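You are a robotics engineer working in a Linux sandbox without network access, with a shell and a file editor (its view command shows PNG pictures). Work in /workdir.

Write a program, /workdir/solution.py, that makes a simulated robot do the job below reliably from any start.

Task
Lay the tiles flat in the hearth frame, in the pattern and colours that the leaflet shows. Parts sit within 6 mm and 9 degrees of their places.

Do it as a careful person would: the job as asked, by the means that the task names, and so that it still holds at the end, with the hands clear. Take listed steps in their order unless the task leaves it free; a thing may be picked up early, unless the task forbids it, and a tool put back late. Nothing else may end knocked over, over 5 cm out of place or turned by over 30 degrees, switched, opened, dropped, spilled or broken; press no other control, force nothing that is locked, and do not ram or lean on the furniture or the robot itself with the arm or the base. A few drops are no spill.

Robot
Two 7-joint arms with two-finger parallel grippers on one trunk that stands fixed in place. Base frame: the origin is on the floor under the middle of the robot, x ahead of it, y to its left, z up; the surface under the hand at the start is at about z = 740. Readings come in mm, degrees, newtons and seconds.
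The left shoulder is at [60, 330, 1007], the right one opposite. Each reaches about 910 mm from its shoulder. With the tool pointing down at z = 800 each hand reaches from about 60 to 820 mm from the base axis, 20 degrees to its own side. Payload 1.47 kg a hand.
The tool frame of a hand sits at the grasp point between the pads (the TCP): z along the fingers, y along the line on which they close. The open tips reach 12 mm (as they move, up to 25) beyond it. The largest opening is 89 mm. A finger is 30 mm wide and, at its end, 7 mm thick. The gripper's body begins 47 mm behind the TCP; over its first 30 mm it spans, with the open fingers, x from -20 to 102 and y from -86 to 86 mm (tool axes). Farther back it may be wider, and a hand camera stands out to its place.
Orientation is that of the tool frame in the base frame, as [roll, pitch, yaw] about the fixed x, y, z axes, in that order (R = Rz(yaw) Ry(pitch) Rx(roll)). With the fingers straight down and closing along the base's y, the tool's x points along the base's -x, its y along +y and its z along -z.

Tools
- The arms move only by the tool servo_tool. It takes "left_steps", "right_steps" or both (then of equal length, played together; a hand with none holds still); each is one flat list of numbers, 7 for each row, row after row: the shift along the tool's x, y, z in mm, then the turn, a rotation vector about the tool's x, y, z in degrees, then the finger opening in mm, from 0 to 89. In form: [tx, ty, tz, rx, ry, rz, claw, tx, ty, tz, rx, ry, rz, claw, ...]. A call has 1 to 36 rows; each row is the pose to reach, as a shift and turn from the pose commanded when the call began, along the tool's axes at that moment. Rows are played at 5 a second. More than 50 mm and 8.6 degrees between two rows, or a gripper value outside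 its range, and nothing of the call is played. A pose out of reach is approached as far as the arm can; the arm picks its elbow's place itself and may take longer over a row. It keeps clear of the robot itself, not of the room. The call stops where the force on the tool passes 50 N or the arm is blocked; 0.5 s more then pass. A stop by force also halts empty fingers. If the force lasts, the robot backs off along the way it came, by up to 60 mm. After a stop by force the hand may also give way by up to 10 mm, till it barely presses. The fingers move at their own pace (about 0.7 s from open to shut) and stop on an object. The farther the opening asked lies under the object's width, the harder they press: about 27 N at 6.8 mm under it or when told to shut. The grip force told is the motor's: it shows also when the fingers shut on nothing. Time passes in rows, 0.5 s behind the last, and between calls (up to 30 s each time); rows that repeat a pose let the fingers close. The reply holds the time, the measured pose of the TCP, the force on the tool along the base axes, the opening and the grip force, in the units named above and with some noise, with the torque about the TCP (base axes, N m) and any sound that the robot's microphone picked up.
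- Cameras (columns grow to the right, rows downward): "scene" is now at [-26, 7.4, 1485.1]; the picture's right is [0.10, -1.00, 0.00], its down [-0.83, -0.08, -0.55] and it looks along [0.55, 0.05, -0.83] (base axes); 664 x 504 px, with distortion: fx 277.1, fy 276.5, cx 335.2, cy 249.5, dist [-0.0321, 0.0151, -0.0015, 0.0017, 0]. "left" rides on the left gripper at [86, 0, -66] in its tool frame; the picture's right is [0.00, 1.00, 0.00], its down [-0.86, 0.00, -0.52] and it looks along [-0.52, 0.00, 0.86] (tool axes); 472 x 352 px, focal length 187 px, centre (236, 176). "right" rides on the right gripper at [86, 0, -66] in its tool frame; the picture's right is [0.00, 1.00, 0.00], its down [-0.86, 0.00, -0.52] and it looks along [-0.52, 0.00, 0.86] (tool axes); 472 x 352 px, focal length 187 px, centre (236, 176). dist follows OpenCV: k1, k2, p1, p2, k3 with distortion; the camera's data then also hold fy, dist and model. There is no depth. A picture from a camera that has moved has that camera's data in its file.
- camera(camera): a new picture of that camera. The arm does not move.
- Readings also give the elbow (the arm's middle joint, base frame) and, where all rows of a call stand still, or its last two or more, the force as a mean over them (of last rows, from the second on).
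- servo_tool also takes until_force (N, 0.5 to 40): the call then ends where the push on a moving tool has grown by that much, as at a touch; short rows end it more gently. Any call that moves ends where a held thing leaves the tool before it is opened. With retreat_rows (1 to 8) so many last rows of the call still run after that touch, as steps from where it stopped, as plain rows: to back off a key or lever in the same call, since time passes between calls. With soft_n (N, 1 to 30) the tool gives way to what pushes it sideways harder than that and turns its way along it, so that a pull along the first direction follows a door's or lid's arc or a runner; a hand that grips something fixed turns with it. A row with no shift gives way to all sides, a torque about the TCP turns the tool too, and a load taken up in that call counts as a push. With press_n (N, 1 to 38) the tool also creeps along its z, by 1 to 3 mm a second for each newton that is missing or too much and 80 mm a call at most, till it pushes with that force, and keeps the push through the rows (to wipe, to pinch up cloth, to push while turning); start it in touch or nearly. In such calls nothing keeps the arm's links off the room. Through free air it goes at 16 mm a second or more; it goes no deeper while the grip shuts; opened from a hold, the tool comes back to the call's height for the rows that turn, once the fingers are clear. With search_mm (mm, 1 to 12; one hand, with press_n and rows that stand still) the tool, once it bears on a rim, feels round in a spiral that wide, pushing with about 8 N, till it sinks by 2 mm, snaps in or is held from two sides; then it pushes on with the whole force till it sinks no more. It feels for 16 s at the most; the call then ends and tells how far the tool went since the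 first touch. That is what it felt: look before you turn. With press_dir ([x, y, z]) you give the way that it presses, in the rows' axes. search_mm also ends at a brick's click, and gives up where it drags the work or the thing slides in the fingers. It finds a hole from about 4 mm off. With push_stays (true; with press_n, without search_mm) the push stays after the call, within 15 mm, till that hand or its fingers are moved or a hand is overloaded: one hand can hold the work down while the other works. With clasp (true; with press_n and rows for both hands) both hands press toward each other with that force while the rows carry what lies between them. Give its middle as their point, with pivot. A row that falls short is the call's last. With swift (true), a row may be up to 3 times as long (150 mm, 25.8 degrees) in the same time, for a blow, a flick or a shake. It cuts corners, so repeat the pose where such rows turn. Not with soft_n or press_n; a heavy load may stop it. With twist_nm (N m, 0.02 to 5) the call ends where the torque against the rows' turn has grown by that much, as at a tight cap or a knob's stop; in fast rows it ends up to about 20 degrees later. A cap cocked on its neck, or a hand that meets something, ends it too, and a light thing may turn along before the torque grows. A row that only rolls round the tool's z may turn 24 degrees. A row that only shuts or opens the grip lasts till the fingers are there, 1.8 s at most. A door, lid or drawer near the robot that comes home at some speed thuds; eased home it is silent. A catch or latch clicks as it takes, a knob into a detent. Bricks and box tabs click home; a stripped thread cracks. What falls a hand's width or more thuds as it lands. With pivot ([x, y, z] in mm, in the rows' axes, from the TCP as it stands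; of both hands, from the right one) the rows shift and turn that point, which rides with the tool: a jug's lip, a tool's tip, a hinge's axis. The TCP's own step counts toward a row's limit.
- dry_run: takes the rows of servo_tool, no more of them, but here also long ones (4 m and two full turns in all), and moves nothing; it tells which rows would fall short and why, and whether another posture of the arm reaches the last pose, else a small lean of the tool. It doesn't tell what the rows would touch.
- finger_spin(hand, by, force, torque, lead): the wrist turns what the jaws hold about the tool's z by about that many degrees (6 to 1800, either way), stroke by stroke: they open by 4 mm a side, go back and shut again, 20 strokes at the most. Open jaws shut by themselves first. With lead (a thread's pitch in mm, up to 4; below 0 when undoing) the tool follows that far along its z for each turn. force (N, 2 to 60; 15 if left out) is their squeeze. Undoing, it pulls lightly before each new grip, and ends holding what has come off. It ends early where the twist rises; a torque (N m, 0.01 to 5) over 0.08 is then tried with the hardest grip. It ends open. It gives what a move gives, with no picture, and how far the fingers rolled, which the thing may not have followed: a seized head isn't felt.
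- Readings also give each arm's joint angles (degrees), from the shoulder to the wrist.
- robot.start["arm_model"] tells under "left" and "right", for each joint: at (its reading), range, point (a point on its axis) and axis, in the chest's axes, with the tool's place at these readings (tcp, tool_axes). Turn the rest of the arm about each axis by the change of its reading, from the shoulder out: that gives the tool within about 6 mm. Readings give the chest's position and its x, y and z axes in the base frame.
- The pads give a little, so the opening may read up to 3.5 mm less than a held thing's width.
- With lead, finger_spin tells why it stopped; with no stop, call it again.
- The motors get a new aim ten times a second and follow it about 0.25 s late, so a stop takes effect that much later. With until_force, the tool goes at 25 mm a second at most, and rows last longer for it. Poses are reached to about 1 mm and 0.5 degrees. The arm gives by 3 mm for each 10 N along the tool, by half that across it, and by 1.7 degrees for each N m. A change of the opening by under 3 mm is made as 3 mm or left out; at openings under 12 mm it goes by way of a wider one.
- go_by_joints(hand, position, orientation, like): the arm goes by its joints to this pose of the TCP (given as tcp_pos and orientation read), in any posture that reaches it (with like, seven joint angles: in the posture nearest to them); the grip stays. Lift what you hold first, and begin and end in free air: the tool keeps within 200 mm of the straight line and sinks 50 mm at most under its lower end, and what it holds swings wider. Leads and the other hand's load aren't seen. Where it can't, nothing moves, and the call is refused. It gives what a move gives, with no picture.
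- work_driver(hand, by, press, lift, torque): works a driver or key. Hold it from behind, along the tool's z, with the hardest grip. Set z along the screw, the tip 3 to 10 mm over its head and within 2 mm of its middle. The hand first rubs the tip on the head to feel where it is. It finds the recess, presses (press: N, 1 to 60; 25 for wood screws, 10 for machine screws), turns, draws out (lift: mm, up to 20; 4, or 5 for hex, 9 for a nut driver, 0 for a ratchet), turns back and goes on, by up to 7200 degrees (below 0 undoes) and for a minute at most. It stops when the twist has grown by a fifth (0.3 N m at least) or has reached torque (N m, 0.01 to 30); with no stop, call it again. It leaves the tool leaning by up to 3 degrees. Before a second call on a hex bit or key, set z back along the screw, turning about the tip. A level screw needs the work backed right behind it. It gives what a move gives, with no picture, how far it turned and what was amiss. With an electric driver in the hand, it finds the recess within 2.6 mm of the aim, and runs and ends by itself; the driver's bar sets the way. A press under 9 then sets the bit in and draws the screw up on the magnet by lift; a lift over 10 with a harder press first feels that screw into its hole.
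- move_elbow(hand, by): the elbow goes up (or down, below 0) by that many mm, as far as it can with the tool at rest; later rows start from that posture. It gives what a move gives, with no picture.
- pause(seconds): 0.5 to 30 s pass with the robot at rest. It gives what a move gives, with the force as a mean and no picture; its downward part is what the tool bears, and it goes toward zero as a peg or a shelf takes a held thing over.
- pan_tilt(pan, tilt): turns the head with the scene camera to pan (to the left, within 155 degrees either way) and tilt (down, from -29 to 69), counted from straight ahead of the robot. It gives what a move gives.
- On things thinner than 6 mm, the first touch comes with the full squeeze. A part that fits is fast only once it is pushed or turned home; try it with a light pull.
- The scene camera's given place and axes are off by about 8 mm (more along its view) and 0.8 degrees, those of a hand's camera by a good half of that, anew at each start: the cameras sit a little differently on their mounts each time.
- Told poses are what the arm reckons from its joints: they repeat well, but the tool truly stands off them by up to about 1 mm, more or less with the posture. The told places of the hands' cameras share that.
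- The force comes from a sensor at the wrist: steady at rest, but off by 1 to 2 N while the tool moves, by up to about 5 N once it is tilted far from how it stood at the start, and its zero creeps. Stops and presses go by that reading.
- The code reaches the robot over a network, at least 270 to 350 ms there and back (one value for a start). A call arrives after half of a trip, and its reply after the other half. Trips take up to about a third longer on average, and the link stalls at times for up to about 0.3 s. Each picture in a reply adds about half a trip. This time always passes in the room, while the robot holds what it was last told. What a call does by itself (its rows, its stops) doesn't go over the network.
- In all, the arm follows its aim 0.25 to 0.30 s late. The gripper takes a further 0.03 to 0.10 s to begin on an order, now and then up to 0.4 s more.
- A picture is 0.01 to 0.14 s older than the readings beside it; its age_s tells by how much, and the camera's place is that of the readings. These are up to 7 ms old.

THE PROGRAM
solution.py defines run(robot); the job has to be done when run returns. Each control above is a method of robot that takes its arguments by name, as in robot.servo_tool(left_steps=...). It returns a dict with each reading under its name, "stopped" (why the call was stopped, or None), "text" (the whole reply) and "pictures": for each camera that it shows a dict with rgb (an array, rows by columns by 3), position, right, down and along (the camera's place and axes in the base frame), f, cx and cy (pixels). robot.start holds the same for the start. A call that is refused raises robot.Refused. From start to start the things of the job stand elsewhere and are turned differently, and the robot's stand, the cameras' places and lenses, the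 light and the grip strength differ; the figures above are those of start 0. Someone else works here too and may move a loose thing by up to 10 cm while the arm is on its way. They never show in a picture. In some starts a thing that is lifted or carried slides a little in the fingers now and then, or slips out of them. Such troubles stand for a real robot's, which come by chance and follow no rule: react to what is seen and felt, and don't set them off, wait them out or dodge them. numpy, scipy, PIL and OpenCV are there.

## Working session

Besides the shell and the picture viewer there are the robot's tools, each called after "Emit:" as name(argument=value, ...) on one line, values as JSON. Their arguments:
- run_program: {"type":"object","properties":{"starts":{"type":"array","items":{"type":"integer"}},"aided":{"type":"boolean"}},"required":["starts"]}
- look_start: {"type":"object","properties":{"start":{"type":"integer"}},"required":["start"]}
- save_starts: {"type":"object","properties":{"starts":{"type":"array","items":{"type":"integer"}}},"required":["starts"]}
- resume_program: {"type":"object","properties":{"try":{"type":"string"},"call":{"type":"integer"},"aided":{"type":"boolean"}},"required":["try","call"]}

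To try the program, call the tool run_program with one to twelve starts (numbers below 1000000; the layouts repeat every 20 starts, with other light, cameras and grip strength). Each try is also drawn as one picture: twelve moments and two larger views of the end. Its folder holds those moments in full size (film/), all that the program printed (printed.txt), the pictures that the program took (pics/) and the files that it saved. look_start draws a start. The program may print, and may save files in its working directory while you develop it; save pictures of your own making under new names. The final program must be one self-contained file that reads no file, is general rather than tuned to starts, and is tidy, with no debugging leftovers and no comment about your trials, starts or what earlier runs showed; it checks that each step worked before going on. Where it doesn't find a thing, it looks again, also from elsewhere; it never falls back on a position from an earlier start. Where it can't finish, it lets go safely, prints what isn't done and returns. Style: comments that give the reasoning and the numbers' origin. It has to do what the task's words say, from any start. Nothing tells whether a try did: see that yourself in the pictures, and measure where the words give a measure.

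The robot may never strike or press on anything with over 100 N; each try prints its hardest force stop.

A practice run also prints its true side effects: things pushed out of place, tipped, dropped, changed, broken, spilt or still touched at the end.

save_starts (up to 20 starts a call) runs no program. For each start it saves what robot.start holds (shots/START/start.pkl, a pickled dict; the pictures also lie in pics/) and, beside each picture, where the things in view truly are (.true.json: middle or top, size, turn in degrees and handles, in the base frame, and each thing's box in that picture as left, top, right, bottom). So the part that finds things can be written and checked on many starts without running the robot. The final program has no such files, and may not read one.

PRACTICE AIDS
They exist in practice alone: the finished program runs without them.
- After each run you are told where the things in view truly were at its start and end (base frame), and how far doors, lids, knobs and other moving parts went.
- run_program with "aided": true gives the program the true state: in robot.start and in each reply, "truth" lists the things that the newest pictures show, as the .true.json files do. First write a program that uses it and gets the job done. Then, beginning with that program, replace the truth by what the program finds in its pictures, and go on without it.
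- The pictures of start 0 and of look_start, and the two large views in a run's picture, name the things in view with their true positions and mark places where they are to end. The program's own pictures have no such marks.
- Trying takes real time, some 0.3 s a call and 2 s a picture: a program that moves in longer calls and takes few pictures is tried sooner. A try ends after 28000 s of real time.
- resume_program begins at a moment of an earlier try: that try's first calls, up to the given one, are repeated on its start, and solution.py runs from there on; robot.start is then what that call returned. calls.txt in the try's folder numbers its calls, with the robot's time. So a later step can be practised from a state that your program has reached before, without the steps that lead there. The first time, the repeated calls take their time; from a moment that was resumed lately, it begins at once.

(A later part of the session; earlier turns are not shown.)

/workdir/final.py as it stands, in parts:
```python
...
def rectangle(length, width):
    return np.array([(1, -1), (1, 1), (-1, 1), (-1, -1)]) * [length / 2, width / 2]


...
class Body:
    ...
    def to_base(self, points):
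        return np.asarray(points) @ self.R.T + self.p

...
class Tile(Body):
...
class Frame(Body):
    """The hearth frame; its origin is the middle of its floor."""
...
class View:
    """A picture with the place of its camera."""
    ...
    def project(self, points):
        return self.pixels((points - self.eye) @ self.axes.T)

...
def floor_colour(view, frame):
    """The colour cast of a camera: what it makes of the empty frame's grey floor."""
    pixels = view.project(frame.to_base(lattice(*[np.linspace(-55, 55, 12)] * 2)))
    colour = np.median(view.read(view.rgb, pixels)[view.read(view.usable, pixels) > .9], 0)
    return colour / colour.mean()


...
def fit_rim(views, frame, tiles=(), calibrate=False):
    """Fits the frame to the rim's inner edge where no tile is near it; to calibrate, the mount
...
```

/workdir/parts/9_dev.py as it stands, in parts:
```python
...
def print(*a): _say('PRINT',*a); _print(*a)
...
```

```bash
cd /workdir && sed -n 1,330p parts/4_job.py
```

```text
# --------------------------------------------------------------------------------------- job

# A way to take a tile. It is true if it holds a level tile squarely by its top, fit for laying.
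Grasp = namedtuple('Grasp', 'cost arm p yaw tilt width opening depth true')


class Job:
    def __init__(self, robot):
        self.robot = robot
        self.arms = [Arm(robot, 'left'), Arm(robot, 'right')]
        self.arm = self.frame = self.board = None    # arm: the one at work; the other is parked
        self.tiles, self.slots = [], []
        self.stale = True     # the scene has to be surveyed
        self.setbacks = 0     # mishaps since a tile was last laid
        self.nudges = {}      # how often the tile of each slot was corrected

    def use(self, arm):
        if arm is not self.arm:
            if self.arm:
                self.arm.park()
            self.arm = arm
        return arm

    # ------------------------------------------------------------------------ getting ready

    def get_ready(self):
        for arm in self.arms:
            arm.park()
        for pan, tilt in ((None, None), (0, 55), (25, 55), (-25, 55)):
            if pan is not None:
                self.robot.pan_tilt(pan=pan, tilt=tilt)
            picture = self.robot.camera(camera='scene')['pictures']['scene']
            self.frame = find_empty_frame(View(picture), (500, 0), 340)
            if self.frame:
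                break
        else:
            raise Mishap('the frame is nowhere to be seen')
        votes = centre_votes(View(picture, floor_colour(View(picture), self.frame)))

        # The nearer arm comes last, as it will do most of the work.
        far, near = sorted(self.arms, key=lambda arm: -apart(arm.shoulder, self.frame.p))
        for arm in (far, near):
            self.calibrate(self.use(arm), first=arm is far)

        for sideways in (0, -90, 90):    # only if the head camera left doubt
            if votes.max() >= 8 + 3 * votes.min():
                break
            eye = at_height(self.frame.p + [60, sideways, 0], 1020)
            votes = centre_votes(near.look(eye, 180))
        if votes.max() < 8 + 3 * votes.min():
            raise Mishap("the centre's colour can't be read off the leaflet")
        self.slots = pattern(('blue', 'green')[votes.argmax()])
        print(f'The leaflet shows a {SHAPES[self.slots[-1].colour].name}.')

    def calibrate(self, arm, first):
        """Zeroes a hand's height on the frame's floor and fits its camera's mount. The second
        hand's places are then shifted to agree with the first's."""
        for attempt in range(4):
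            yaw = arm.azimuth(self.frame.p) - 90 * arm.sign
            eye = at_height(self.frame.p + 15 * attempt * heading(yaw + 90) + 20 * heading(yaw), 1020)
            view = arm.look(eye, yaw, lean=22)
            frame = find_empty_frame(view, self.frame.p, 120)
            if not frame:
                continue
            arm.white = arm.white * floor_colour(view, frame)

            spot = arm.in_reach(at_height(frame.p, FLOOR + tip(0)))
            arm.travel(spot + 22 * UP, yaw, gap=0, hold=3)
            if not arm.feel(spot - 15 * UP, force=2):
                continue
            arm.shift_origin((arm.p - spot) * UP)
            arm.move(spot + 45 * UP)

            # A wrong mount moves the rim's picture with the wrist's turn; a wrong frame doesn't.
            views = []
            for twist, back, aside, z in ((-90, 30, 0, 980), (-140, 35, 45, 915), (-85, 45, -50, 905),
                                          (-30, 20, 40, 940), (30, 45, -45, 905), (85, 30, 50, 930),
                                          (140, 35, -35, 915)):
                yaw = arm.azimuth(frame.p) + twist * arm.sign
                eye = frame.p + back * heading(yaw) + aside * heading(yaw + 90)
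                views.append(arm.look(at_height(eye, z), yaw, lean=15 * (z > 920)))
            frame, mount, misses = fit_rim(views, frame, calibrate=True)
            if all((abs(miss) < 1).sum() >= max(8, .6 * len(miss)) for miss in misses):
                arm.mount = mount
                if first or apart(frame.p, self.frame.p) > 5:
                    self.frame = frame
                arm.shift_origin(frame.p - self.frame.p)
                return
        raise Mishap(f"the {arm.side} hand's camera can't be calibrated on the frame")

    # ------------------------------------------------------------------- knowing what is where

    def level(self, points, margin=8):
        """The height of the frame, board or table under points; the board is taken as wider
        by margin, as its edge is known only roughly."""
        ring = self.frame.ring(points)
        return np.select([ring < INNER, ring < OUTER, self.board.beyond(points) < margin],
                         [FLOOR, RIM, BOARD], TABLE)

    def others(self, tile):
        return [other for other in self.tiles if other is not tile]

    def ground(self, near, tiles):
        """Points on all that is around a place."""
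        steps = np.arange(-80, 81, 2)
        points = lattice(steps, steps).reshape(-1, 3) + at_height(near, 0)
        points[:, 2] = self.level(points)
        return np.vstack([points] + [tile.skin() for tile in tiles if apart(tile.p, near) < 130])

    def clearance(self, tile, shifts, tiles):
        """The play that a level tile has to all that stands beside it, for each shift."""
        points = np.vstack([self.frame.walls(), self.ground(tile.p, tiles)])
        points = points[points[:, 2] > tile.p[2] - THICK / 2 + 3]
        points = points[tile.shape.outside(tile.to_local(points)) < 12 + abs(shifts).max() * 1.5]
        return np.array([tile.shape.outside(tile.to_local(points - shift)).min(initial=12)
                         for shift in shifts])

    def on_floor(self, tile):
        return tile.flat and tile.p[2] > FLOOR

    def on_frame(self, tile):
        return self.frame.ring(tile.skin()).min() < OUTER - 3

    def seats(self):
        """The tiles that lie in a slot of theirs, if perhaps not yet well enough."""
        return {slot: tile for slot in self.slots for tile in self.tiles
                if tile.colour == slot.colour and self.on_floor(tile)
                and np.all(np.less(self.frame.error(tile, slot.aim, slot.yaw), (9, 15)))}

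    def track_frame(self, views, spread, without=None):
        """Follows the frame, which is light enough to be shifted, and the tiles in it."""
        laid = [tile for tile in self.others(without) if self.on_floor(tile)]
        hiding = [tile for tile in self.tiles if tile not in laid]
        frame, fit = fit_hearth(views, self.frame, laid, spread, hiding)
        if fit < .45:
            raise Mishap('the frame is not where it was')
        if spread > 20 and apart(frame.p, self.frame.p) < 3 and abs(frame.yaw - self.frame.yaw) < 2:
            return    # seen from afar, it is not known better than before
        for tile in laid + [tile for tile in hiding if self.on_frame(tile)]:
            tile.p, tile.R = frame.to_base(self.frame.to_local(tile.p)), frame.R @ self.frame.R.T @ tile.R
        self.frame = fit_rim(views, frame, self.tiles)[0]

    def locate(self, match, near, spread, others):
        """The tile that best explains its colour near a place: flat if that does about as well
        as any other pose. Returns it and its overlap in each view."""
        score = match.scorer(near)

        def unsunk(p, R):
            corners = match.shape.corners @ R.swapaxes(1, 2) + p[:, None]
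            sunk = (self.level(corners, -8) - corners[..., 2]).max(1)
            return score(p, R) - .02 * np.clip(sunk - 2.5, 0, 8)

        count = 400
        level = FLOOR if self.frame.ring(near) < INNER else BOARD
        p = at_height(near, level + THICK / 2) + RANDOM.uniform(-spread, spread, (count, 3)) * [1, 1, 0]
        R = turn(RANDOM.uniform(0, 360, (count, 1)) * UP)
        *pose, flat_score = climb(score, p, R, [3, 3, 0], [0, 0, 8], 13)
        flat = Tile(match.colour, *pose, flat=True)

        # Other poses: that one raised and tilted, and any at all that leans or stands on edge.
        tilts = RANDOM.normal(0, 12, (count, 3)) * [1, 1, .3]
        leaning = turn(RANDOM.normal(0, 25, (count, 3)) * [1, 1, 0]) @ R
        standing = R @ turn([90, 0, 0]) @ turn(RANDOM.integers(0, 8, (count, 1)) * 45 * UP)
        raised = RANDOM.uniform([-6, -6, -6], [6, 6, 22], (count, 3))
        *pose, free_score = climb(unsunk, np.vstack([flat.p, flat.p + raised, p + raised, p + raised]),
                                  np.vstack([[flat.R], turn(tilts) @ flat.R, leaning, standing]),
                                  [3, 3, 3], [8, 8, 8], 16)
        free = Tile(match.colour, *pose)

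        room = self.clearance(flat, np.zeros((1, 3)), others)[0]
        alike = np.linalg.norm(free.tilt) < 6 and abs(free.p[2] - flat.p[2]) < 4
        possible = room > -2.5 and self.board.beyond(flat.p) < 0
        tile = flat if possible and (alike or flat_score > free_score - .04) else free
        return tile, match.overlap(tile)

    def survey(self):
        """Looks the whole board over from above and finds every tile."""
        arm = self.use(min(self.arms, key=lambda arm: apart(arm.shoulder, self.frame.p)))
        views = []
        for sideways, ahead in ((230, 20), (110, -50), (0, 50), (-100, -50), (-190, 0)):
            # With the camera's side toward the other arm, the picture spans the board's depth.
            eye = at_height(self.frame.p + [ahead, sideways * arm.sign - 40 * arm.sign, 0], 1010)
            eye += RANDOM.uniform(-25, 25, 3) * min(self.setbacks, 1)
            views.append(arm.look(eye, -90 * arm.sign, lean=18))
        self.track_frame(views, 120)
        self.board = Board(views, self.frame)

        known, self.tiles = self.tiles, []
        for tile in known:    # what lies as it did keeps the pose measured from close by
            rest = [other for other in known if other is not tile]
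            if tile.flat and np.median(Match(tile.colour, views, self.frame, rest).overlap(tile)) > .7:
                tile.checked = tile.checked and not self.on_frame(tile)
                self.tiles.append(tile)
        allowed = ramp(self.board.beyond(self.board.grid), 70, 10)
        for colour, count in COUNT.items():
            unsearched = allowed.copy()
            for _ in range(count + 4):
                if sum(tile.colour == colour for tile in self.tiles) == count:
                    break
                match = Match(colour, views, self.frame, self.tiles)
                heat = match.heat(self.board.grid) * unsearched
                if heat.max() < .15:
                    break
                near = self.board.grid[np.unravel_index(heat.argmax(), heat.shape)]
                spread = max(8, match.shape.radius / 2)
                tile, overlaps = self.locate(match, at_height(near, FLOOR), spread, self.tiles)
                if np.median(overlaps) > .55:
                    self.tiles.append(tile)
                unsearched *= apart(self.board.grid, near) > 16
        self.stale = False

    def inspect(self, tile, yaw):
        """Measures a tile from close by, with the hand ending over it, and updates it."""
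        arm, z = self.arm, max(890, tile.top + 115)
        ahead, aside = heading(yaw), heading(yaw + 90)

        def look(back, sideways):
            return arm.look(at_height(tile.p + back * ahead + sideways * aside, z), yaw)

        def fit():
            if self.on_frame(tile):
                self.track_frame(views, 8, without=tile)
            others = self.others(tile)
            return self.locate(Match(tile.colour, views, self.frame, others), tile.p, 14, others)

        views = [look(22, 0), look(86, 0)]
        found, overlaps = fit()
        if not found.flat or min(overlaps) < .7 or apart(views[0].eye, views[1].eye) < 35:
            views += [look(35, 55), look(35, -55)]
            found, overlaps = fit()
        if np.median(overlaps) < .55:
            self.tiles.remove(tile)
            raise Mishap(f'the {tile.shape.name} is not where it was')
        tile.p, tile.R, tile.flat, tile.checked = found.p, found.R, found.flat, True

    # ------------------------------------------------------------------------------ planning

    def grasps(self, tile, arms):
        """All ways to take a tile with the finger tips clear of what is around it."""
        skin, ground = tile.skin(), self.ground(tile.p, self.others(tile))
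        shape, lean = tile.shape, np.linalg.norm(tile.tilt)
        closings = [tile.R[:, 1]] + [tile.R[:, 0]] * (shape.period < 360) + [tile.R[:, 2]] * int(tile.on_edge)
        tilts = [LEVEL] + [tile.tilt] * int(8 < lean < 40)
        found = []
        for arm, closing, sense, own_tilt in product(arms, closings, (1, -1), tilts):
            tilt = own_tilt if own_tilt.any() else arm.lean_for(at_height(tile.p, tile.top + 35))
            closing = turn(-tilt) @ closing * sense
            if abs(closing[2]) > .65:
                continue
            yaw = bearing(closing) + 90
            tool = Body(tile.p, tool_axes(yaw, tilt))
            own, around = tool.to_local(skin), tool.to_local(ground)
            squarely = tile.flat and not tilt.any() and abs(np.ptp(own[:, 1]) - shape.width) < 1
            for shift, play in product((0, -8, 8) + (-16, 16) * (shape.period < 360), (12, 6)):
                held = own[abs(own[:, 0] - shift) < 14]    # a finger is 30 mm wide
                if not len(held):
                    continue
                low, high = held[:, 1].min(), held[:, 1].max()
                middle, width = (low + high) / 2, high - low
                opening = min(width + play, 89)
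                # The tool's z points down: first is where the pads begin to bear on both sides.
                first = max(held[abs(held[:, 1] - side) < 2, 2].min() for side in (low, high))
                across = abs(around[:, 1] - middle)
                under = (abs(around[:, 0] - shift) < 17) & (across > width / 2 - 1) & (across < opening / 2 + 10)
                depth = around[under, 2].min(initial=99) - 1.2 - first
                true = bool(squarely and shift == 0 and depth >= GRIP_DEPTH)
                depth = GRIP_DEPTH if true else min(depth, 10)
                if depth < 2.5 or width > 85:
                    continue
                p = tool.to_base([shift, middle, first + depth - tip(width)])
                if arm.spare_reach(p, tilt) < -2:
                    continue
                cost = 0 if true else 100 + 20 * max(0, 7 - depth) + 2 * abs(shift) + np.linalg.norm(tilt)
                cost += 3 * np.degrees(np.arcsin(abs(closing[2]))) + 6 * max(0, 12 - (opening - width))
                cost += self.awkwardness(arm, p, yaw, tilt, opening)
                found.append(Grasp(cost, arm, p, yaw, tilt, width, opening, depth, true))
        return found

    def awkwardness(self, arm, p, yaw, tilt=LEVEL, opening=50):
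        """A cost for a wrist near its end and for a hand that stands out over the board's edge.
        The leaflet rises from there at 53 degrees; the other things stand farther back."""
        knuckle = opening / 2 + 42
        body = Body(p, tool_axes(yaw, tilt)).to_base(
            [(102, 25, -47), (102, -25, -47), (0, knuckle, -47), (0, -knuckle, -47)])
        beyond = self.board.beyond(body)
        twist = abs(arm.twist(p, yaw))
        return (20 * max(0, (beyond - .7 * (body[:, 2] - BOARD)).max()) + .3 * max(0, beyond.max())
                + max(0, twist - 140) + 15 * max(0, twist - arm.ROLL_LIMIT + 3))

    def plans(self, tile, slots, arms):
        """Ways to move a tile, best first, as (cost, grasp, slot, yaw of the hand there). With
        no slot, the tile is to be set aside on the board and taken anew from there."""
        plans = []
        for grasp in self.grasps(tile, arms):
            arm = grasp.arm
            cost = grasp.cost + 40 * (arm is not self.arm)
            # After mishaps chance decides among the near equals, so none is tried for ever.
            cost += RANDOM.uniform(0, 30 * max(0, self.setbacks - 1))
            plans.append((cost + 250, grasp, None, grasp.yaw))
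            for slot in slots if grasp.true else []:
                p = at_height(self.frame.to_base(slot.aim), TRAVEL - 25)
                for extra in range(0, 360, tile.shape.period):
                    yaw = grasp.yaw + self.frame.yaw + slot.yaw + extra - tile.yaw
                    twist = arm.twist(p, yaw)
                    if arm.spare_reach(p) > 3 and abs(twist) < arm.ROLL_LIMIT - 5:
                        swing = abs(twist - arm.twist(grasp.p, grasp.yaw))
                        # With its camera toward the frame's middle the hand sees most of it.
                        inward = heading(yaw) @ (self.frame.p - at_height(p, FLOOR))
                        plans.append((cost + .15 * swing + .1 * apart(p, grasp.p) - .3 * inward
                                      + max(0, abs(twist) - 140), grasp, slot, yaw))
        return sorted(plans, key=lambda plan: plan[0])

    def way_in(self, slot, tiles):
        """Where a tile goes down with the most play near its slot, and where it then is to
        end; None if there is no room."""
        ideal = Tile(slot.colour, self.frame.to_base(slot.aim) + UP * THICK / 2,
                     turn((self.frame.yaw + slot.yaw) * UP))
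        shifts = lattice(*[np.arange(-4, 4.1, .5)] * 2).reshape(-1, 3) @ self.frame.R.T
        play, length = self.clearance(ideal, shifts, tiles), np.linalg.norm(shifts, axis=1)
        if play.max() < .8:
            return None
        entry = shifts[(np.minimum(play, 4) - .1 * length).argmax()]
        end = shifts[(np.minimum(play, .8) - .1 * length).argmax()]
        return ideal.p + entry, ideal.p + end

    def free_spot(self, tile, arm):
        """An open place on the board that this hand reaches, and the one nearer the frame too."""
        spots = self.board.grid[::3, ::3].reshape(-1, 3) + UP * (BOARD + 40)
        spots = spots[self.board.beyond(spots) < -tile.shape.radius - 15]
        room = np.min([self.frame.ring(spots) - OUTER]
```

```bash
cd /workdir && sed -n 330,640p parts/4_job.py
```

```text
        room = np.min([self.frame.ring(spots) - OUTER]
                      + [apart(spots, other.p) - other.shape.radius for other in self.others(tile)], 0)
        layer = min(self.arms, key=lambda arm: apart(arm.shoulder, self.frame.p))
        lacking = [max(0, 25 - arm.spare_reach(spot)) * 3 + max(0, 25 - layer.spare_reach(spot))
                   + max(0, 260 - apart(spot, arm.shoulder)) for spot in spots]
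        cost = (8 * np.maximum(0, tile.shape.radius + 25 - room) + 3 * np.array(lacking)
                + .15 * apart(spots, tile.p) + np.maximum(0, self.board.beyond(spots) + 70))
        return at_height(spots[cost.argmin()], BOARD)

    # -------------------------------------------------------------------------------- acting

    def carry_height(self, tile):
        """The TCP's height that takes the held tile over everything else by 10 mm."""
        highest = max([RIM + 7] + [other.top for other in self.others(tile)])
        return highest + 10 + self.arm.p[2] - min(tile.corners[:, 2].min(), self.arm.p[2] - 25)

    def take(self, tile, grasp):
        """Grips a tile and tells whether the hold is true."""
        arm, axis = self.arm, tool_axes(grasp.yaw, grasp.tilt)[:, 2]
        above = grasp.p - axis * (max(tile.top + 6 + tip(grasp.width) - grasp.p[2], 10) / -axis[2])
        arm.travel(above + 12 * UP, grasp.yaw, grasp.tilt, height=0, gap=grasp.opening)
        arm.settle(above, grasp.yaw, grasp.tilt)
        if arm.move(grasp.p, grasp.yaw, grasp.tilt, step=3, hold=2, until_force=4):
            if (grasp.p - arm.p) @ axis > grasp.depth - 2.5:
                raise Mishap(f'a finger came down on something by the {tile.shape.name}')
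            arm.move(arm.p - axis * (1 + tip(grasp.width) - tip(grasp.opening)))
        arm.set_fingers(0)
        if arm.gap < 8 or abs(arm.gap - grasp.width) > 12:
            raise Mishap(f'the fingers missed the {tile.shape.name}')
        arm.holding, tile.checked = tile, False
        self.hold = Body(arm.to_local(tile.p), arm.R.T @ tile.R)
        return grasp.true and abs(arm.gap - grasp.width) < 2.5 and abs(arm.p[2] - grasp.p[2]) < 2

    def carried(self):
        """The held tile, moved to where the hand has it."""
        arm, tile = self.arm, self.arm.holding
        tile.p, tile.R, tile.flat = arm.to_base(self.hold.p), arm.R @ self.hold.R, False
        return tile

    def check_hold(self, view):
        """Measures how the tile sits in the fingers, which fix it only along their closing line."""
        arm, tile = self.arm, self.carried()
        match = Match(tile.colour, [view], self.frame, self.others(tile))
        score = match.scorer(tile.p)

        def likely(p, R):    # sinking looks much like sliding, but has far less room
            pitch = np.degrees(R[:, :, 2] @ arm.R[:, 0] - tile.R[:, 2] @ arm.R[:, 0])
            return score(p, R) - .006 * ((p - tile.p) @ arm.R[:, 2]) ** 2 - .0003 * pitch ** 2

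        slides = np.arange(-20, 21)[:, None] * arm.R[:, 0]
        p, R, _ = climb(likely, tile.p + slides, np.tile(tile.R, (len(slides), 1, 1)),
                        [1.5, 0, 1], [0, 4, 0], 10, arm.R)
        seen = Tile(tile.colour, p, R)
        if match.overlap(seen)[0] < .55 or np.linalg.norm(seen.tilt) > 7:
            raise Mishap(f'the {tile.shape.name} sits askew in the fingers')
        self.hold.p[0] = arm.to_local(p)[0]

    def lay(self, tile, grasp, slot, yaw):
        """Takes the held tile to its slot, lowers it and lets go."""
        arm, others = self.arm, self.others(tile)
        height = self.carry_height(tile)
        # The pads have squared the tile and centred it between them.
        self.hold = Body(self.hold.p * [1, 0, 1], tool_axes(grasp.yaw).T @ tile.R)
        entry, end = self.way_in(slot, others)

        def tcp(place, z):
            return at_height(place - tool_axes(yaw) @ self.hold.p, z)

        # It is let go just over the floor, or higher where a finger would meet a neighbour.
        around = Body(at_height(end, 0), tool_axes(yaw)).to_local(self.ground(end, others))
        across = abs(around[:, 1]) - grasp.width / 2
        under = (abs(around[:, 0]) < 20) & (across > -2) & (across < 17)
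        low = max(FLOOR + THICK / 2 + self.hold.p[2] + .8, -around[under, 2].min() + 1.2 + tip(grasp.width))

        arm.travel(tcp(entry, height), yaw, height=height, step=30, hold=2)
        for _ in range(3):
            view = arm.snap()
            self.check_hold(view)
            frame, fit = fit_hearth([view], self.frame, [t for t in others if self.on_floor(t)], 15,
                                    [tile] + [t for t in others if not self.on_floor(t)])
            if fit < .45 or apart(frame.to_base(slot.aim), self.frame.to_base(slot.aim)) > 5:
                raise Mishap('the frame is not where it was')
            arm.settle(tcp(entry, height - 5), yaw)
            # Coming down on the rim or on a neighbour ends 5 mm too high or more.
            if not arm.feel(tcp(entry, low)) or arm.p[2] < low + 2.5:
                break
            arm.move(at_height(arm.p, height), hold=2)
        else:
            raise Mishap(f'the {tile.shape.name} does not go into its place')
        arm.move(tcp(end, max(low, arm.p[2])), yaw, LEVEL, step=2, hold=2)
        self.carried()
        self.let_go(grasp.width + 8)
        tile.p, tile.R, tile.flat = end, turn((self.frame.yaw + slot.yaw) * UP), True

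    def let_go(self, opening):
        arm = self.arm
        arm.holding = None
        arm.set_fingers(opening)
        arm.move(arm.p - 30 * arm.R[:, 2])

    def set_aside(self):
        """Puts the held tile down on an open part of the board, so that it ends flat."""
        arm, tile = self.arm, self.carried()
        spot, height = self.free_spot(tile, arm), self.carry_height(tile)
        # The hand turns its camera toward the board's inside, and tilts to level the tile.
        yaw = min(range(0, 360, 15), key=lambda yaw: self.awkwardness(arm, spot + 30 * UP, yaw)
                  + .1 * abs(arm.twist(spot, yaw) - arm.twist(arm.p, arm.roll)))
        tilt = LEVEL if tile.on_edge else turn((yaw - arm.roll) * UP) @ (arm.tilt - tile.tilt)
        tilt = tilt * min(1, 15 / max(np.linalg.norm(tilt), 1))
        R = tool_axes(yaw, tilt)
        hanging = self.hold.to_base(tile.shape.corners) @ R.T
        p = at_height(spot - R @ self.hold.p, BOARD + max(-hanging[:, 2].min(), tip(arm.gap)))
        arm.travel(p + 12 * UP, yaw, tilt, height=max(height, p[2] + 40), step=25, hold=2)
        arm.feel(p - 15 * UP)
        self.carried()
        if tile.on_edge:    # one finger sweeps through its top, across its faces, to tip it over
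            arm.holding = None
            arm.set_fingers(89)
            arm.move(at_height(arm.p, tile.top - 7 + tip(89)))
            way = tile.R[:, 2] * np.sign(tile.R[:, 2] @ arm.R[:, 1])
            arm.move(arm.p + 62 * heading(bearing(way)), step=6, until_force=10)
            self.stale = True
        self.let_go(arm.gap + 16)
        tile.p, tile.R, tile.flat = at_height(tile.p, BOARD + THICK / 2), turn(tile.yaw * UP), True

    def drag(self, tile, goal, swing=0):
        """Slides a tile that can't be gripped, with the finger tips pressed on its top. They
        hold on it only a little better than it does on the floor, so it takes a firm press."""
        arm, triangle = self.arm, tile.shape.period == 360
        # Two tips apart can turn a tile too, but a triangle has room for the shut ones only.
        gap, spot = (0, tile.to_base([0, -5, 0])) if triangle else (16, tile.p)
        spot = at_height(spot, tile.top + tip(gap))
        yaw = min((tile.yaw, tile.yaw + 180), key=lambda yaw: self.awkwardness(arm, spot, yaw))
        tilt = arm.lean_for(spot)
        arm.travel(spot + 6 * UP, yaw, tilt, height=0, gap=gap, hold=3)
        tile.checked = False
        if not arm.feel(spot - 16 * UP, force=2):
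            raise Mishap(f'the {tile.shape.name} is not where it was')
        way = at_height(goal - tile.p, 0)
        way *= 1 + 1 / max(np.linalg.norm(way), 2)    # the arm gives by about 1 mm
        press = 8 if triangle else 15
        arm.move(arm.p, hold=3, press_n=press)
        arm.move(arm.p + way, yaw + swing, step=2, hold=2, press_n=press)
        arm.move(arm.p + 30 * UP)
        tile.p = tile.p + way / 2

    def handle(self, tile, slots):
        """Lays a tile in one of the slots, or brings it a step nearer to that."""
        plans = self.plans(tile, slots, self.arms)
        if plans:
            arm, yaw = self.use(plans[0][1].arm), plans[0][1].yaw
        else:
            arm = self.use(min(self.arms, key=lambda arm: apart(arm.shoulder, tile.p)))
            yaw = min(range(0, 360, 30), key=lambda yaw: self.awkwardness(arm, tile.p, yaw))
        self.inspect(tile, yaw)
        if tile in self.seats().values():
            return
        slots = [slot for slot in slots if self.way_in(slot, self.others(tile))]
        plans = self.plans(tile, slots, [arm])
        if not plans:
            shifts = lattice(*[np.arange(-15, 16, 3)] * 2).reshape(-1, 3)
            room = self.clearance(tile, shifts, self.others(tile)) - .1 * np.linalg.norm(shifts, axis=1)
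            self.drag(tile, tile.p + shifts[(room + RANDOM.uniform(0, 1, len(room))).argmax()])
            self.setbacks += 1
            return
        _, grasp, slot, yaw = min(plans, key=lambda plan: plan[0] + .3 * abs(wrap(plan[1].yaw - yaw)))
        if self.take(tile, grasp) and slot:
            self.lay(tile, grasp, slot, yaw)
            self.inspect(tile, yaw)
            if tile in self.seats().values():
                self.setbacks = 0
        else:
            self.set_aside()

    def review(self, tiles):
        """Measures the frame and these tiles in it from close by, from four sides."""
        arm = self.use(min(self.arms, key=lambda arm: apart(arm.shoulder, self.frame.p)))
        views = [arm.look(at_height(self.frame.to_base([x * 45, y * 45, 0]), 925), -90 * arm.sign, lean=22)
                 for x, y in ((1, 1), (-1, 1), (-1, -1), (1, -1))]
        self.track_frame(views, 15)
        for tile in tiles:
            others = self.others(tile)
            found, overlaps = self.locate(Match(tile.colour, views, self.frame, others), tile.p, 6, others)
            if np.median(overlaps) < .55:
                self.tiles.remove(tile)
                raise Mishap(f'a {tile.shape.name} is not where it was')
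            tile.p, tile.R, tile.flat, tile.checked = found.p, found.R, found.flat, True

    def faults(self):
        """The slots whose tile is missing or is not safely within 6 mm and 9 degrees."""
        seats = self.seats()
        return [slot for slot in self.slots if slot not in seats
                or np.any(np.greater(self.frame.error(seats[slot], slot.place, slot.yaw), (4.5, 6.5)))]

    def next_step(self):
        """Does the most urgent thing. Returns False when nothing is left to do."""
        seats = self.seats()
        unlaid = [slot for slot in self.slots if slot not in seats]
        due = [slot for slot in unlaid if slot.colour == unlaid[0].colour]

        strays = [tile for tile in self.tiles if tile not in seats.values() and self.on_frame(tile)]
        if strays:
            tile = max(strays, key=lambda tile: tile.top)
            self.handle(tile, [slot for slot in due if slot.colour == tile.colour])
            return True

        unchecked = [tile for tile in seats.values() if not tile.checked]
        if unchecked:
            self.review(unchecked)
            return True

        faults = self.faults()
        for slot, tile in seats.items():    # a tile off its aim would crowd the next ones
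            off, askew = self.frame.error(tile, slot.aim, slot.yaw)
            crowding = unlaid and (off > 2.2 or askew > 3.5) and self.nudges.get(slot, 0) < 2
            if crowding or slot in faults and self.nudges.get(slot, 0) < 5:
                self.nudges[slot] = self.nudges.get(slot, 0) + 1
                self.use(max(self.arms, key=lambda arm: min(arm.spare_reach(tile.p), 20) + (arm is self.arm)))
                self.drag(tile, self.frame.to_base(slot.aim),
                          wrap(self.frame.yaw + slot.yaw - tile.yaw, tile.shape.period))
                self.inspect(tile, self.arm.roll)
                return True

        if not due:
            return False
        loose = [tile for tile in self.tiles if tile.colour == due[0].colour and tile not in seats.values()]
        if not loose:
            raise Mishap(f'no loose {SHAPES[due[0].colour].name} is in sight')
        due = [slot for slot in due if self.way_in(slot, self.tiles)]
        if not due:
            self.nudges.clear()
            raise Mishap('the laid tiles leave no room for the next')

        def rank(tile):    # those that can reach the fewest slots first, before these are gone
            plans = self.plans(tile, due, self.arms)
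            choice = len({plan[2] for plan in plans if plan[2]})
            return (plans[0][0] if plans else 2000) + 80 * (choice or len(due))

        self.handle(min(loose, key=rank), due)
        return True

    def recover(self):
        """Frees the hand, setting down what it holds, and lifts it clear."""
        arm = self.arm
        if arm.holding:
            try:
                self.set_aside()
            except Mishap as mishap:
                print(f'Setback: {mishap}.')
        if arm.holding:
            arm.feel(at_height(arm.p, TABLE + 15))
        arm.holding = None
        arm.set_fingers(arm.gap + 10)
        arm.move(arm.in_reach(at_height(arm.p, max(arm.p[2], TRAVEL)), arm.tilt))
        if self.setbacks > 1:
            arm.park()

    def work(self):
        # 13 tiles take 13 steps; the rest is for slips and for tiles that are moved.
        confirmed = False
        for _ in range(120):
            try:
                if self.stale:
                    self.survey()
                if self.next_step():
                    confirmed = False
                elif confirmed:
                    return
                else:
                    self.review(list(self.seats().values()))
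                    confirmed = True
            except Mishap as mishap:
                print(f'Setback: {mishap}.')
                self.stale, confirmed = True, False
                self.setbacks += 1
                if self.setbacks > 12:
                    return
                with suppress(Mishap):
                    self.recover()


def run(robot):
    job = Job(robot)
    try:
        job.get_ready()
        job.work()
    except (Mishap, robot.Refused) as trouble:
        print(f'Stopping: {trouble}.')
    if job.arm:
        with suppress(Mishap, robot.Refused):
            job.recover()
        with suppress(Mishap, robot.Refused):
            job.arm.park()
    faults = [SHAPES[slot.colour].name for slot in job.faults()]
    if not job.slots:
        print('Not done: no tile is laid.')
    elif faults:
        print(f'Not done: missing or out of place: {", ".join(faults)}.')
    else:
        print('All 13 tiles lie in their places.')
```

```bash
cd /workdir && ls runs/010_start0 runs/010_start0/pics | head -60; cut -c1-220 runs/010_start0/trace.txt | sed -n 1,40p; cat runs/010_start6/trace.txt | cut -c1-220; grep -n camera runs/010_start6/calls.txt | head -20
```

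```text
runs/010_start0:
calls.txt
film
film.png
pics
printed.txt
rec.pkl
solution.py
trace.txt

runs/010_start0/pics:
000_left.json
000_left.png
000_right.json
000_right.png
000_scene.json
000_scene.png
006_scene.json
006_scene.png
008_left.json
008_left.png
015_left.json
015_left.png
018_left.json
018_left.png
020_left.json
020_left.png
023_left.json
023_left.png
025_left.json
025_left.png
028_left.json
028_left.png
030_left.json
030_left.png
036_right.json
036_right.png
043_right.json
043_right.png
045_right.json
045_right.png
048_right.json
048_right.png
050_right.json
050_right.png
053_right.json
053_right.png
055_right.json
055_right.png
058_right.json
058_right.png
061_right.json
061_right.png
063_right.json
063_right.png
066_right.json
066_right.png
068_right.json
068_right.png
070_right.json
[5 t10] empty frame (array([480.9,  -2.5, 765. ]), -0.6) 0.3s [np.float32(0.2), np.float32(0.24), np.float32(0.47), np.float32(0.47), np.float32(0.47), np.float32(0.24)]
[5 t10] votes [79  0]
[7 t16] empty frame (array([485.2, -11. , 765. ]), 1.3) 0.1s [np.float32(0.17), np.float32(0.51), np.float32(0.54), np.float32(0.54), np.float32(0.54), np.float32(0.54)]
[9 t22]   feel True [ 0.5  0.3 14.9]
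[24 t47]   rim [490.8  -8.6] 0.11 [-0.08  4.08 -4.96  0.06 -0.46 -0.19] [(57, 57), (31, 32), (46, 46), (52, 57), (32, 32), (39, 49), (43, 45)]
[24 t47] calibrated left [ 0.   0.  -0.1] [0.8  1.07 1.13]
[28 t59] empty frame (array([487.8, -11.8, 765. ]), 1.2) 0.1s [np.float32(0.21), np.float32(0.46), np.float32(0.54), np.float32(0.54), np.float32(0.54), np.float32(0.42)]
[30 t66]   feel True [ 0.4  0.  15. ]
[45 t90]   rim [491.5 -10.2] -0.22 [-0.69  0.51 -1.66 -0.42 -0.1  -0.34] [(60, 60), (27, 38), (26, 36), (52, 56), (27, 33), (45, 50), (39, 39)]
[45 t90] calibrated right [ 0.7 -1.6  0. ] [1.03 1.03 0.93]
[45 t90] PRINT The leaflet shows a blue centre.
[45 t90] SURVEY
[55 t108]   hearth 5 120 moved [0.  0.5] -0.1 fit 0.92 3.2s
[55 t108]   locate 5 black [ 535.2 -161.9  758.5] yaw -85.9 tilt 0 flat ov [0.89 0.81 0.75] flat 0.57 free 0.61 (tilt 19 dz 4.5) | err [0.2 1.1 0. ] -0.9 truetilt 0 0.4s
[55 t108]   locate 5 black [ 743.1 -166.2  790.5] yaw 177.0 tilt 80 ODD ov [0.48 0.84] flat -0.10 free 0.06 (tilt 80 dz 32.0) | err [208.1  -3.2  32. ] -8.0 truetilt 0 0.4s
[55 t108]   locate 5 black [ 748.7 -103.6  787.1] yaw 11.8 tilt 72 ODD ov [0.54 0.4 ] flat -0.26 free 0.02 (tilt 72 dz 28.6) | err [213.7  59.4  28.6] 6.8 truetilt 0 0.5s
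[55 t108]   locate 5 black [ 346.3 -238.   764.4] yaw 120.4 tilt 31 ODD ov [0.79 0.84] flat 0.41 free 0.41 (tilt 31 dz 5.9) | err [-1.7  2.   5.9] -0.6 truetilt 0 0.4s
[55 t108]   locate 5 black [ 349.5 -168.4  768.9] yaw 141.4 tilt 18 ODD ov [0.76 0.8 ] flat 0.47 free 0.51 (tilt 18 dz 10.4) | err [-0.5  3.6 10.4] 0.4 truetilt 0 0.4s
[55 t108]   locate 5 red [466.2 177.1 758.5] yaw 94.6 tilt 0 flat ov [0.92 0.97 0.96] flat 0.66 free 0.67 (tilt 5 dz 3.1) | err [1.2 2.1 0. ] -0.4 truetilt 0 0.8s
[55 t108]   locate 5 red [534.8 210.9 758.5] yaw 69.8 tilt 0 flat ov [0.98 0.95] flat 0.53 free 0.54 (tilt 2 dz 5.3) | err [1.8 1.9 0. ] -0.2 truetilt 0 0.8s
[55 t108]   locate 5 red [ 789.7 -139.6  760.7] yaw -20.4 tilt 42 ODD ov [0.54 0.63] flat 0.01 free 0.09 (tilt 42 dz 2.2) | err [ 137.7 -290.6    2.2] -81.4 truetilt 0 0.8s
[55 t108]   locate 5 red [654.8 152.  758.5] yaw -118.8 tilt 0 flat ov [0.94 0.95 0.94] flat 0.60 free 0.60 (tilt 3 dz 2.3) | err [2.8 1.  0. ] 0.2 truetilt 0 0.8s
[55 t108]   locate 5 cream [ 471.2 -247.7  758.5] yaw -137.1 tilt 0 flat ov [0.84 0.87 0.89] flat 0.70 free 0.73 (tilt 6 dz 6.0) | err [-0.9  1.   0. ] -0.1 truetilt 0 0.3s
[55 t108]   locate 5 cream [ 472.5 -171.1  758.5] yaw -130.9 tilt 0 flat ov [0.86 0.84 0.88] flat 0.80 free 0.84 (tilt 6 dz 5.1) | err [-0.7  1.4  0. ] -0.9 truetilt 0 0.3s
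[55 t108]   locate 5 cream [ 630.7 -176.   758.5] yaw 125.4 tilt 0 flat ov [0.89 0.91 0.83] flat 0.80 free 0.83 (tilt 9 dz 4.7) | err [2.4 1.8 0. ] -0.6 truetilt 0 0.3s
[55 t108]   locate 5 cream [ 617.3 -248.3  758.5] yaw -139.0 tilt 0 flat ov [0.92 0.91] flat 0.50 free 0.52 (tilt 12 dz 0.1) | err [0.6 0.7 0. ] -0.0 truetilt 0 0.3s
[55 t108]   locate 5 blue [651.7 -58.9 758.5] yaw 90.2 tilt 0 flat ov [0.89 0.89 0.89] flat 0.45 free 0.46 (tilt 7 dz 4.5) | err [1.7 1.1 0. ] 0.2 truetilt 0 0.7s
[55 t108]   locate 5 green [652.2  41.3 758.5] yaw 3.6 tilt 0 flat ov [0.92 0.95 0.9 ] flat 0.59 free 0.60 (tilt 5 dz 2.2) | err [2.2 1.3 0. ] -0.4 truetilt 0 0.7s
[55 t108] survey done 14 13s
[55 t108] HANDLE black [ 535.2 -161.9  758.5] yaw -85.9 tilt 0 flat 4
[59 t127]   locate 2 black [ 535.3 -160.9  758.5] yaw -85.1 tilt 0 flat ov [0.98 0.83] flat 0.92 free 0.95 (tilt 17 dz 3.0) | err [0.3 2.1 0. ] -0.1 truetilt 0 0.6s
[59 t127]   take right cost 0 [ 535.3 -160.9  783.7] yaw 95 twist 75 [ 0. -0.] w 39.0 open 51 depth 5.5 True
[65 t138]   taken True gap 39.2 off [0.5 0.2 0.4]
[65 t138]   lay [ 62.5 -62.5] yaw 450
[67 t140]   hold [-3.8 -0.   0.8] pitch 4.5 score 0.72 ov [0.95] gap 39.2 | err [-0.7 -1.5 -0.8] 0.6 truetilt 0
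[67 t140]   hearth 1 15 moved [-0.6  2.4] -0.3 fit 0.92 0.3s
[71 t152]   feel True [-0.5  0.5  4.1]
[73 t154]   hold [1.2 0.  0.9] pitch 1.3 score 0.71 ov [0.9] gap 39.2 | err [-0.9  0.1 -1.6] 0.1 truetilt 0
[73 t154]   hearth 1 15 moved [-0.6  2. ] -0.6 fit 0.92 0.3s
[76 t164]   feel True [0.1 0.1 4.7]
[5 t8] empty frame (array([387., 150., 765.]), -0.3) 0.3s [np.float32(0.16), np.float32(0.49), np.float32(0.49), np.float32(0.5), np.float32(0.49), np.float32(0.2)]
[5 t8] votes [118   0]
[7 t14] empty frame (array([382.8, 148. , 765. ]), -1.2) 0.1s [np.float32(0.18), np.float32(0.48), np.float32(0.5), np.float32(0.5), np.float32(0.5), np.float32(0.49)]
[9 t21]   feel True [-0.1  0.4 14.7]
[24 t47]   rim [390.6 140.1] -0.23 [ 0.6   7.5  -4.88  0.    0.06 -0.04] [(64, 64), (21, 41), (37, 37), (57, 57), (26, 40), (47, 52), (34, 41)]
[26 t56] empty frame (array([386.4, 140.3, 765. ]), 0.8) 0.1s [np.float32(0.18), np.float32(0.33), np.float32(0.5), np.float32(0.5), np.float32(0.5), np.float32(0.46)]
[28 t63]   feel True [ 0.5  0.  15.2]
[43 t88]   rim [390.6 140.3] -0.22 [ 0.45  7.52 -5.23  0.03  0.12 -0.07] [(64, 64), (26, 37), (36, 37), (58, 58), (18, 36), (53, 55), (40, 41)]
[45 t96] empty frame (array([384.6, 148.5, 765. ]), -0.9) 0.1s [np.float32(0.19), np.float32(0.48), np.float32(0.48), np.float32(0.49), np.float32(0.48), np.float32(0.48)]
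[47 t104]   feel True [-0.1 -0.5 14.9]
[62 t129]   rim [390.5 140.1] -0.18 [ 0.68  7.37 -5.01 -0.05  0.01 -0.09] [(64, 64), (37, 43), (38, 38), (57, 57), (20, 38), (52, 52), (24, 39)]
[64 t137] empty frame (array([383.4, 148.8, 765. ]), -0.8) 0.1s [np.float32(0.15), np.float32(0.18), np.float32(0.48), np.float32(0.48), np.float32(0.48), np.float32(0.47)]
[66 t145]   feel True [-0.7  0.  14.9]
[81 t170]   rim [390.5 140.2] -0.14 [ 0.94  7.03 -5.   -0.1  -0.04 -0.15] [(64, 64), (33, 44), (36, 37), (57, 57), (22, 40), (52, 53), (27, 38)]
[81 t170] PRINT Stopping: the right hand's camera can't be calibrated on the frame.
[85 t181] PRINT Not done: no tile is laid.
[85 t181] cpu 3
5:5 8.4 s camera
7:7 14.6 s camera
12:12 25.5 s camera
14:14 29.1 s camera
16:16 32.6 s camera
18:18 36.3 s camera
20:20 39.9 s camera
22:22 43.8 s camera
24:24 47.5 s camera
26:26 56.0 s camera
31:31 66.7 s camera
33:33 70.4 s camera
35:35 73.9 s camera
37:37 77.5 s camera
39:39 81.2 s camera
41:41 84.8 s camera
43:43 88.4 s camera
45:45 96.8 s camera
50:50 107.6 s camera
52:52 111.3 s camera
```

```bash
cd /workdir && ls runs/010_start6/pics/*.png | xargs -n1 basename | tr '\n' ' '; cat runs/010_start6/pics/015_right.json; echo; cat shots/6/pics/000_scene.true.json 2>/dev/null | head -30; ls shots/6; cat truth.py
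```

```text
000_left.png 000_right.png 000_scene.png 006_scene.png 009_right.png 015_right.png 018_right.png 020_right.png 023_right.png 025_right.png 028_right.png 030_right.png 033_right.png 039_right.png 042_right.png 044_right.png 047_right.png 049_right.png 052_right.png 054_right.png 057_right.png 063_right.png 066_right.png 068_right.png 071_right.png 073_right.png 076_right.png 078_right.png 081_right.png 087_right.png 089_right.png 092_right.png 094_right.png 096_right.png 099_right.png 101_right.png {"position": [356.9, 167.2, 979.6], "right": [0.557, 0.8306, -0.0022], "down": [0.7968, -0.5336, 0.2833], "along": [0.2341, -0.1596, -0.959], "f": 186.6, "cx": 236.0, "cy": 176.0, "age_s": 0.049}
{"time_s": 0.0, "things": [{"name": "square tile", "centre": [329.0, 0.0, 758.0], "size": [39.0, 39.0, 13.0], "yaw": -101.0, "tilt": 0, "foot_top_z": [752.0, 765.0], "box": [364, 261, 384, 281]}, {"name": "oblong tile", "centre": [278.0, 351.0, 758.0], "size": [80.0, 39.0, 13.0], "yaw": -88.0, "tilt": 0, "foot_top_z": [752.0, 765.0], "box": [219, 245, 255, 267]}, {"name": "triangle tile", "centre": [331.0, -83.0, 758.0], "size": [38.0, 38.0, 13.0], "yaw": 72.0, "tilt": 0, "foot_top_z": [752.0, 765.0], "box": [397, 268, 411, 288]}, {"name": "square tile", "centre": [248.0, -95.0, 758.0], "size": [39.0, 39.0, 13.0], "yaw": 23.0, "tilt": 0, "foot_top_z": [752.0, 765.0], "box": [397, 300, 417, 319]}, {"name": "oblong tile", "centre": [365.0, 325.0, 758.0], "size": [80.0, 39.0, 13.0], "yaw": -85.0, "tilt": 0, "foot_top_z": [752.0, 765.0], "box": [242, 221, 275, 240]}, {"name": "triangle tile", "centre": [251.0, 141.0, 758.0], "size": [38.0, 38.0, 13.0], "yaw": 80.0, "tilt": 0, "foot_top_z": [752.0, 765.0], "box": [302, 275, 316, 295]}, {"name": "square tile", "centre": [435.0,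 -13.0, 758.0], "size": [39.0, 39.0, 13.0], "yaw": -85.0, "tilt": 0, "foot_top_z": [752.0, 765.0], "box": [378, 230, 395, 246]}, {"name": "oblong tile", "centre": [440.0, 325.0, 758.0], "size": [80.0, 39.0, 13.0], "yaw": -92.0, "tilt": 0, "foot_top_z": [752.0, 765.0], "box": [252, 200, 285, 219]}, {"name": "triangle tile", "centre": [559.0, 8.0, 758.0], "size": [38.0, 38.0, 13.0], "yaw": -134.0, "tilt": 0, "foot_top_z": [752.0, 765.0], "box": [385, 192, 397, 209]}, {"name": "square tile", "centre": [266.0, -24.0, 758.0], "size": [39.0, 39.0, 13.0], "yaw": 79.0, "tilt": 0, "foot_top_z": [752.0, 765.0], "box": [368, 285, 389, 307]}, {"name": "oblong tile", "centre": [538.0, 366.0, 758.0], "size": [80.0, 39.0, 13.0], "yaw": -85.0, "tilt": 0, "foot_top_z": [752.0, 765.0], "box": [252, 172, 282, 188]}, {"name": "triangle tile", "centre": [508.0, -89.0, 758.0], "size": [38.0, 38.0, 13.0], "yaw": -94.0, "tilt": 0, "foot_top_z": [752.0, 765.0], "box": [413, 214, 427, 230]}, {"name": "centre tile", "centre": [550.0, 90.0, 758.0], "size": [56.0, 56.0, 13.0], "yaw": -90.0, "tilt": 0, "foot_top_z": [752.0, 765.0], "box": [347, 186, 370, 207]}, {"name": "hearth frame", "centre": [390.0, 140.0, 761.0], "size": [196.0, 196.0, 19.0], "yaw": -90.0, "tilt": 0, "foot_top_z": [752.0, 771.0], "box": [280, 200, 371, 280]}, {"name": "folded orange t-shirt", "centre": [451.0, -307.0, 769.0], "size": [286.0, 372.0, 20.0], "yaw": -89.0, "tilt": 0, "foot_top_z": [760.0, 779.0], "box": [443, 199, 563, 334]}, {"name": "spare tile", "centre": [550.0, 190.0, 758.0], "size": [56.0, 56.0, 13.0], "yaw": -86.0, "tilt": 0, "foot_top_z": [752.0, 765.0], "box": [314, 180, 336, 200]}]}pics
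start.pkl
import json
def things(s):
    T={}
    for c in ['scene','left','right']:
        for t in json.load(open(f'/workdir/shots/{s}/pics/000_{c}.true.json'))['things']:
            T[(t['name'],tuple(t['centre']))]=t
    return [T[k] for k in sorted(T)]
```

```bash
cd /workdir && cat > off.py <<'E'
import json,glob,os,pickle,numpy as np,cv2
from PIL import Image
from final import *
def pic(f):
    j=json.load(open(f[:-4]+'.json')); j={k:(np.array(v) if isinstance(v,list) else v) for k,v in j.items()}
    j['rgb']=np.array(Image.open(f).convert('RGB')); j['file']=f; return j
def pics(run,cam='*'):
    return [f for f in sorted(glob.glob(f'/workdir/runs/{run}/pics/*_{cam}.png')) if not os.path.basename(f).startswith('000')]
def draw(v,polys,s=3,col=(0,255,0),img=None):
    if img is None: img=cv2.resize(v.picture['rgb'][...,::-1].copy(),None,fx=s,fy=s,interpolation=cv2.INTER_CUBIC)
    for P in polys:
        cv2.polylines(img,[np.int32(((v.project(P)+.5)*s-.5)*16)],True,col,1,cv2.LINE_AA,4)
    return img
def tiledraw(v,t,s=3,col=(0,255,0),img=None):
    c=t.corners;n=len(c)//2
    return draw(v,[c[:n],c[n:]]+[c[[i,i+n]] for i in range(n)],s,col,img)
class Rec:
    def __init__(s,run):
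        s.rec=pickle.load(open(f'/workdir/runs/{run}/rec.pkl','rb')); s.idx={}
        for f in pics(run):
            j=json.load(open(f[:-4]+'.json')); s.idx[(tuple(j['position']),tuple(j['along']),j['age_s'])]=f
        s.cache={}
    def view(s,d):
        p=d['pic']; f=s.idx[(tuple(np.array(p['position']).tolist()),tuple(np.array(p['along']).tolist()),p['age_s'])]
        if f not in s.cache:
            v=View(dict(pic(f),truth=p.get('truth')),d['white'],np.zeros(6),d['offset'],d['gap']); v.eye,v.axes=d['eye'],d['axes']; s.cache[f]=v
        return s.cache[f]
def T(t): return Tile(*t)
E
cat > c1.py <<'E'
from off import *
F=pics('010_start6','right')
fr=Frame((390,140),0)
v0=View(pic(F[0]),gap=89); w=floor_colour(v0,fr)
V=[View(pic(f),w,gap=89) for f in F[1:8]]
f2,m,mis=fit_rim(V,Frame((383,148),-1.2),calibrate=True)
print(f2.p,f2.yaw,m)
for v,x in zip(V,mis): print(v.picture['age_s'],np.round(x,1))
ims=[]
for v in V:
    ims.append(draw(v,[fr.to_base(np.c_[rectangle(2*a,2*a),[z]*4]) for a,z in((83,6),(83,0),(98,6))],2))
cv2.imwrite('v/c.png',np.vstack([np.hstack(ims[1:3]),np.hstack([ims[4],ims[6]])]))
E
python3 c1.py
```

```text
[390.58874323 140.14999166 765.        ] -0.19711279099722623 [ 0.66944826  7.65738201 -5.10711958  0.01740973  0.03970705 -0.09250419]
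0.049 [-0.1 -0.   0.  -0.2 -0.2  0.1 -0.1 -0.1 -0.3 -0.   0.   0.1  0.1  0.1
 -0.1  0.2  0.2  0.3  0.6  0.3  0.4  0.1  0.2  0.2  0.2  0.3  0.3  0.3
  0.4  0.6  0.4  0.7  0.1  0.1  0.1  0.   0.   0.3  0.   0.   0.2  0.2
  0.2 -0.   0.2  0.2  0.2  0.2  0.1  0.   0.   0.  -0.2 -0.  -0.  -0.
 -0.1 -0.1 -0.1 -0.1 -0.1 -0.1 -0.1 -0.2]
0.026 [ 0.5  0.2  0.5  0.5  0.5  0.2  0.5  0.5  0.5  0.5  0.5  0.5  0.5  0.5
 -0.7 -0.6 -0.5 -0.9 -0.9 -1.  -0.9 -0.8 -0.9 -1.  -0.9 -1.  -1.1 -0.9
 -0.8 -1.  -0.9  1.9  1.8  1.7  1.6  1.6  1.3  1.4  1.1  1.3  1.3  1.3
  1.2]
0.028 [ 0.6  0.6  0.7  0.5  0.5  0.6  0.6  0.7  0.5  0.5  0.6  0.6  0.7  0.8
  0.8  0.9  0.3  0.3  0.3  0.3  0.3  0.3  0.3  0.3  0.3  0.3  0.3  0.3
 -0.8 -0.9 -0.7 -0.8 -0.3 -0.6 -0.7 -0.5 -0.6]
0.045 [-0.1 -0.  -0.2 -0.1 -0.3 -0.2 -0.1 -0.2 -0.1 -0.  -0.2 -0.1 -0.2 -0.4
 -0.2 -0.1  0.4  0.4  0.4 -0.1 -0.1 -0.1 -0.1  0.2  0.2  0.2  0.2  0.2
  0.2 -0.1 -0.1 -0.1  0.4  0.4  0.1  0.4  0.4  0.6  0.3  0.3  0.3  0.6
  0.5  0.5  0.3  0.5  0.5  0.5  0.5  0.   0.3  0.1  0.4  0.6  0.2  0.5
  0.2]
0.036 [-0.  -0.   0.  -0.2 -0.2 -0.1 -2.1 -2.4 -2.2 -2.1 -0.4 -0.4 -0.4 -0.4
 -0.2 -0.2 -0.2 -0.  -0.3 -0.  -0.1 -0.1 -0.1  0.1  1.1  0.9  0.9  1.
  0.8  1.1  0.9  1.   1.1  1.1  1.2  1.3  1.1  1.2  1.3  1.5]
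0.026 [ 1.2  1.1  0.9  1.1  0.8  1.1  0.8  0.8  0.8  0.8  0.8  0.8  1.   0.4
  0.4  0.4  0.4  0.4  0.3  0.3  0.3  0.3  0.3  0.3  0.6  0.5  0.5  0.5
  0.5 -0.5 -0.4 -0.4 -0.3 -0.2 -0.1 -0.3 -0.2 -0.2 -0.1  0.2  0.1  0.1
 -0.   0.1 -0.1 -0.2 -0.1 -0.3 -0.1 -0.3 -0.2 -0.3]
0.04 [-1.4 -1.3 -1.2 -1.3 -1.1 -1.3 -1.1 -0.9 -1.   0.   0.3  0.3  0.3  0.3
  0.3  0.1  0.1  0.1  0.1  0.7  0.4  0.4  0.4  0.2  0.2  0.7  0.5  0.6
  0.6  0.6  0.7  0.7  0.8  0.8  0.9  1.   1.   0.8  1.2  1. ]
```

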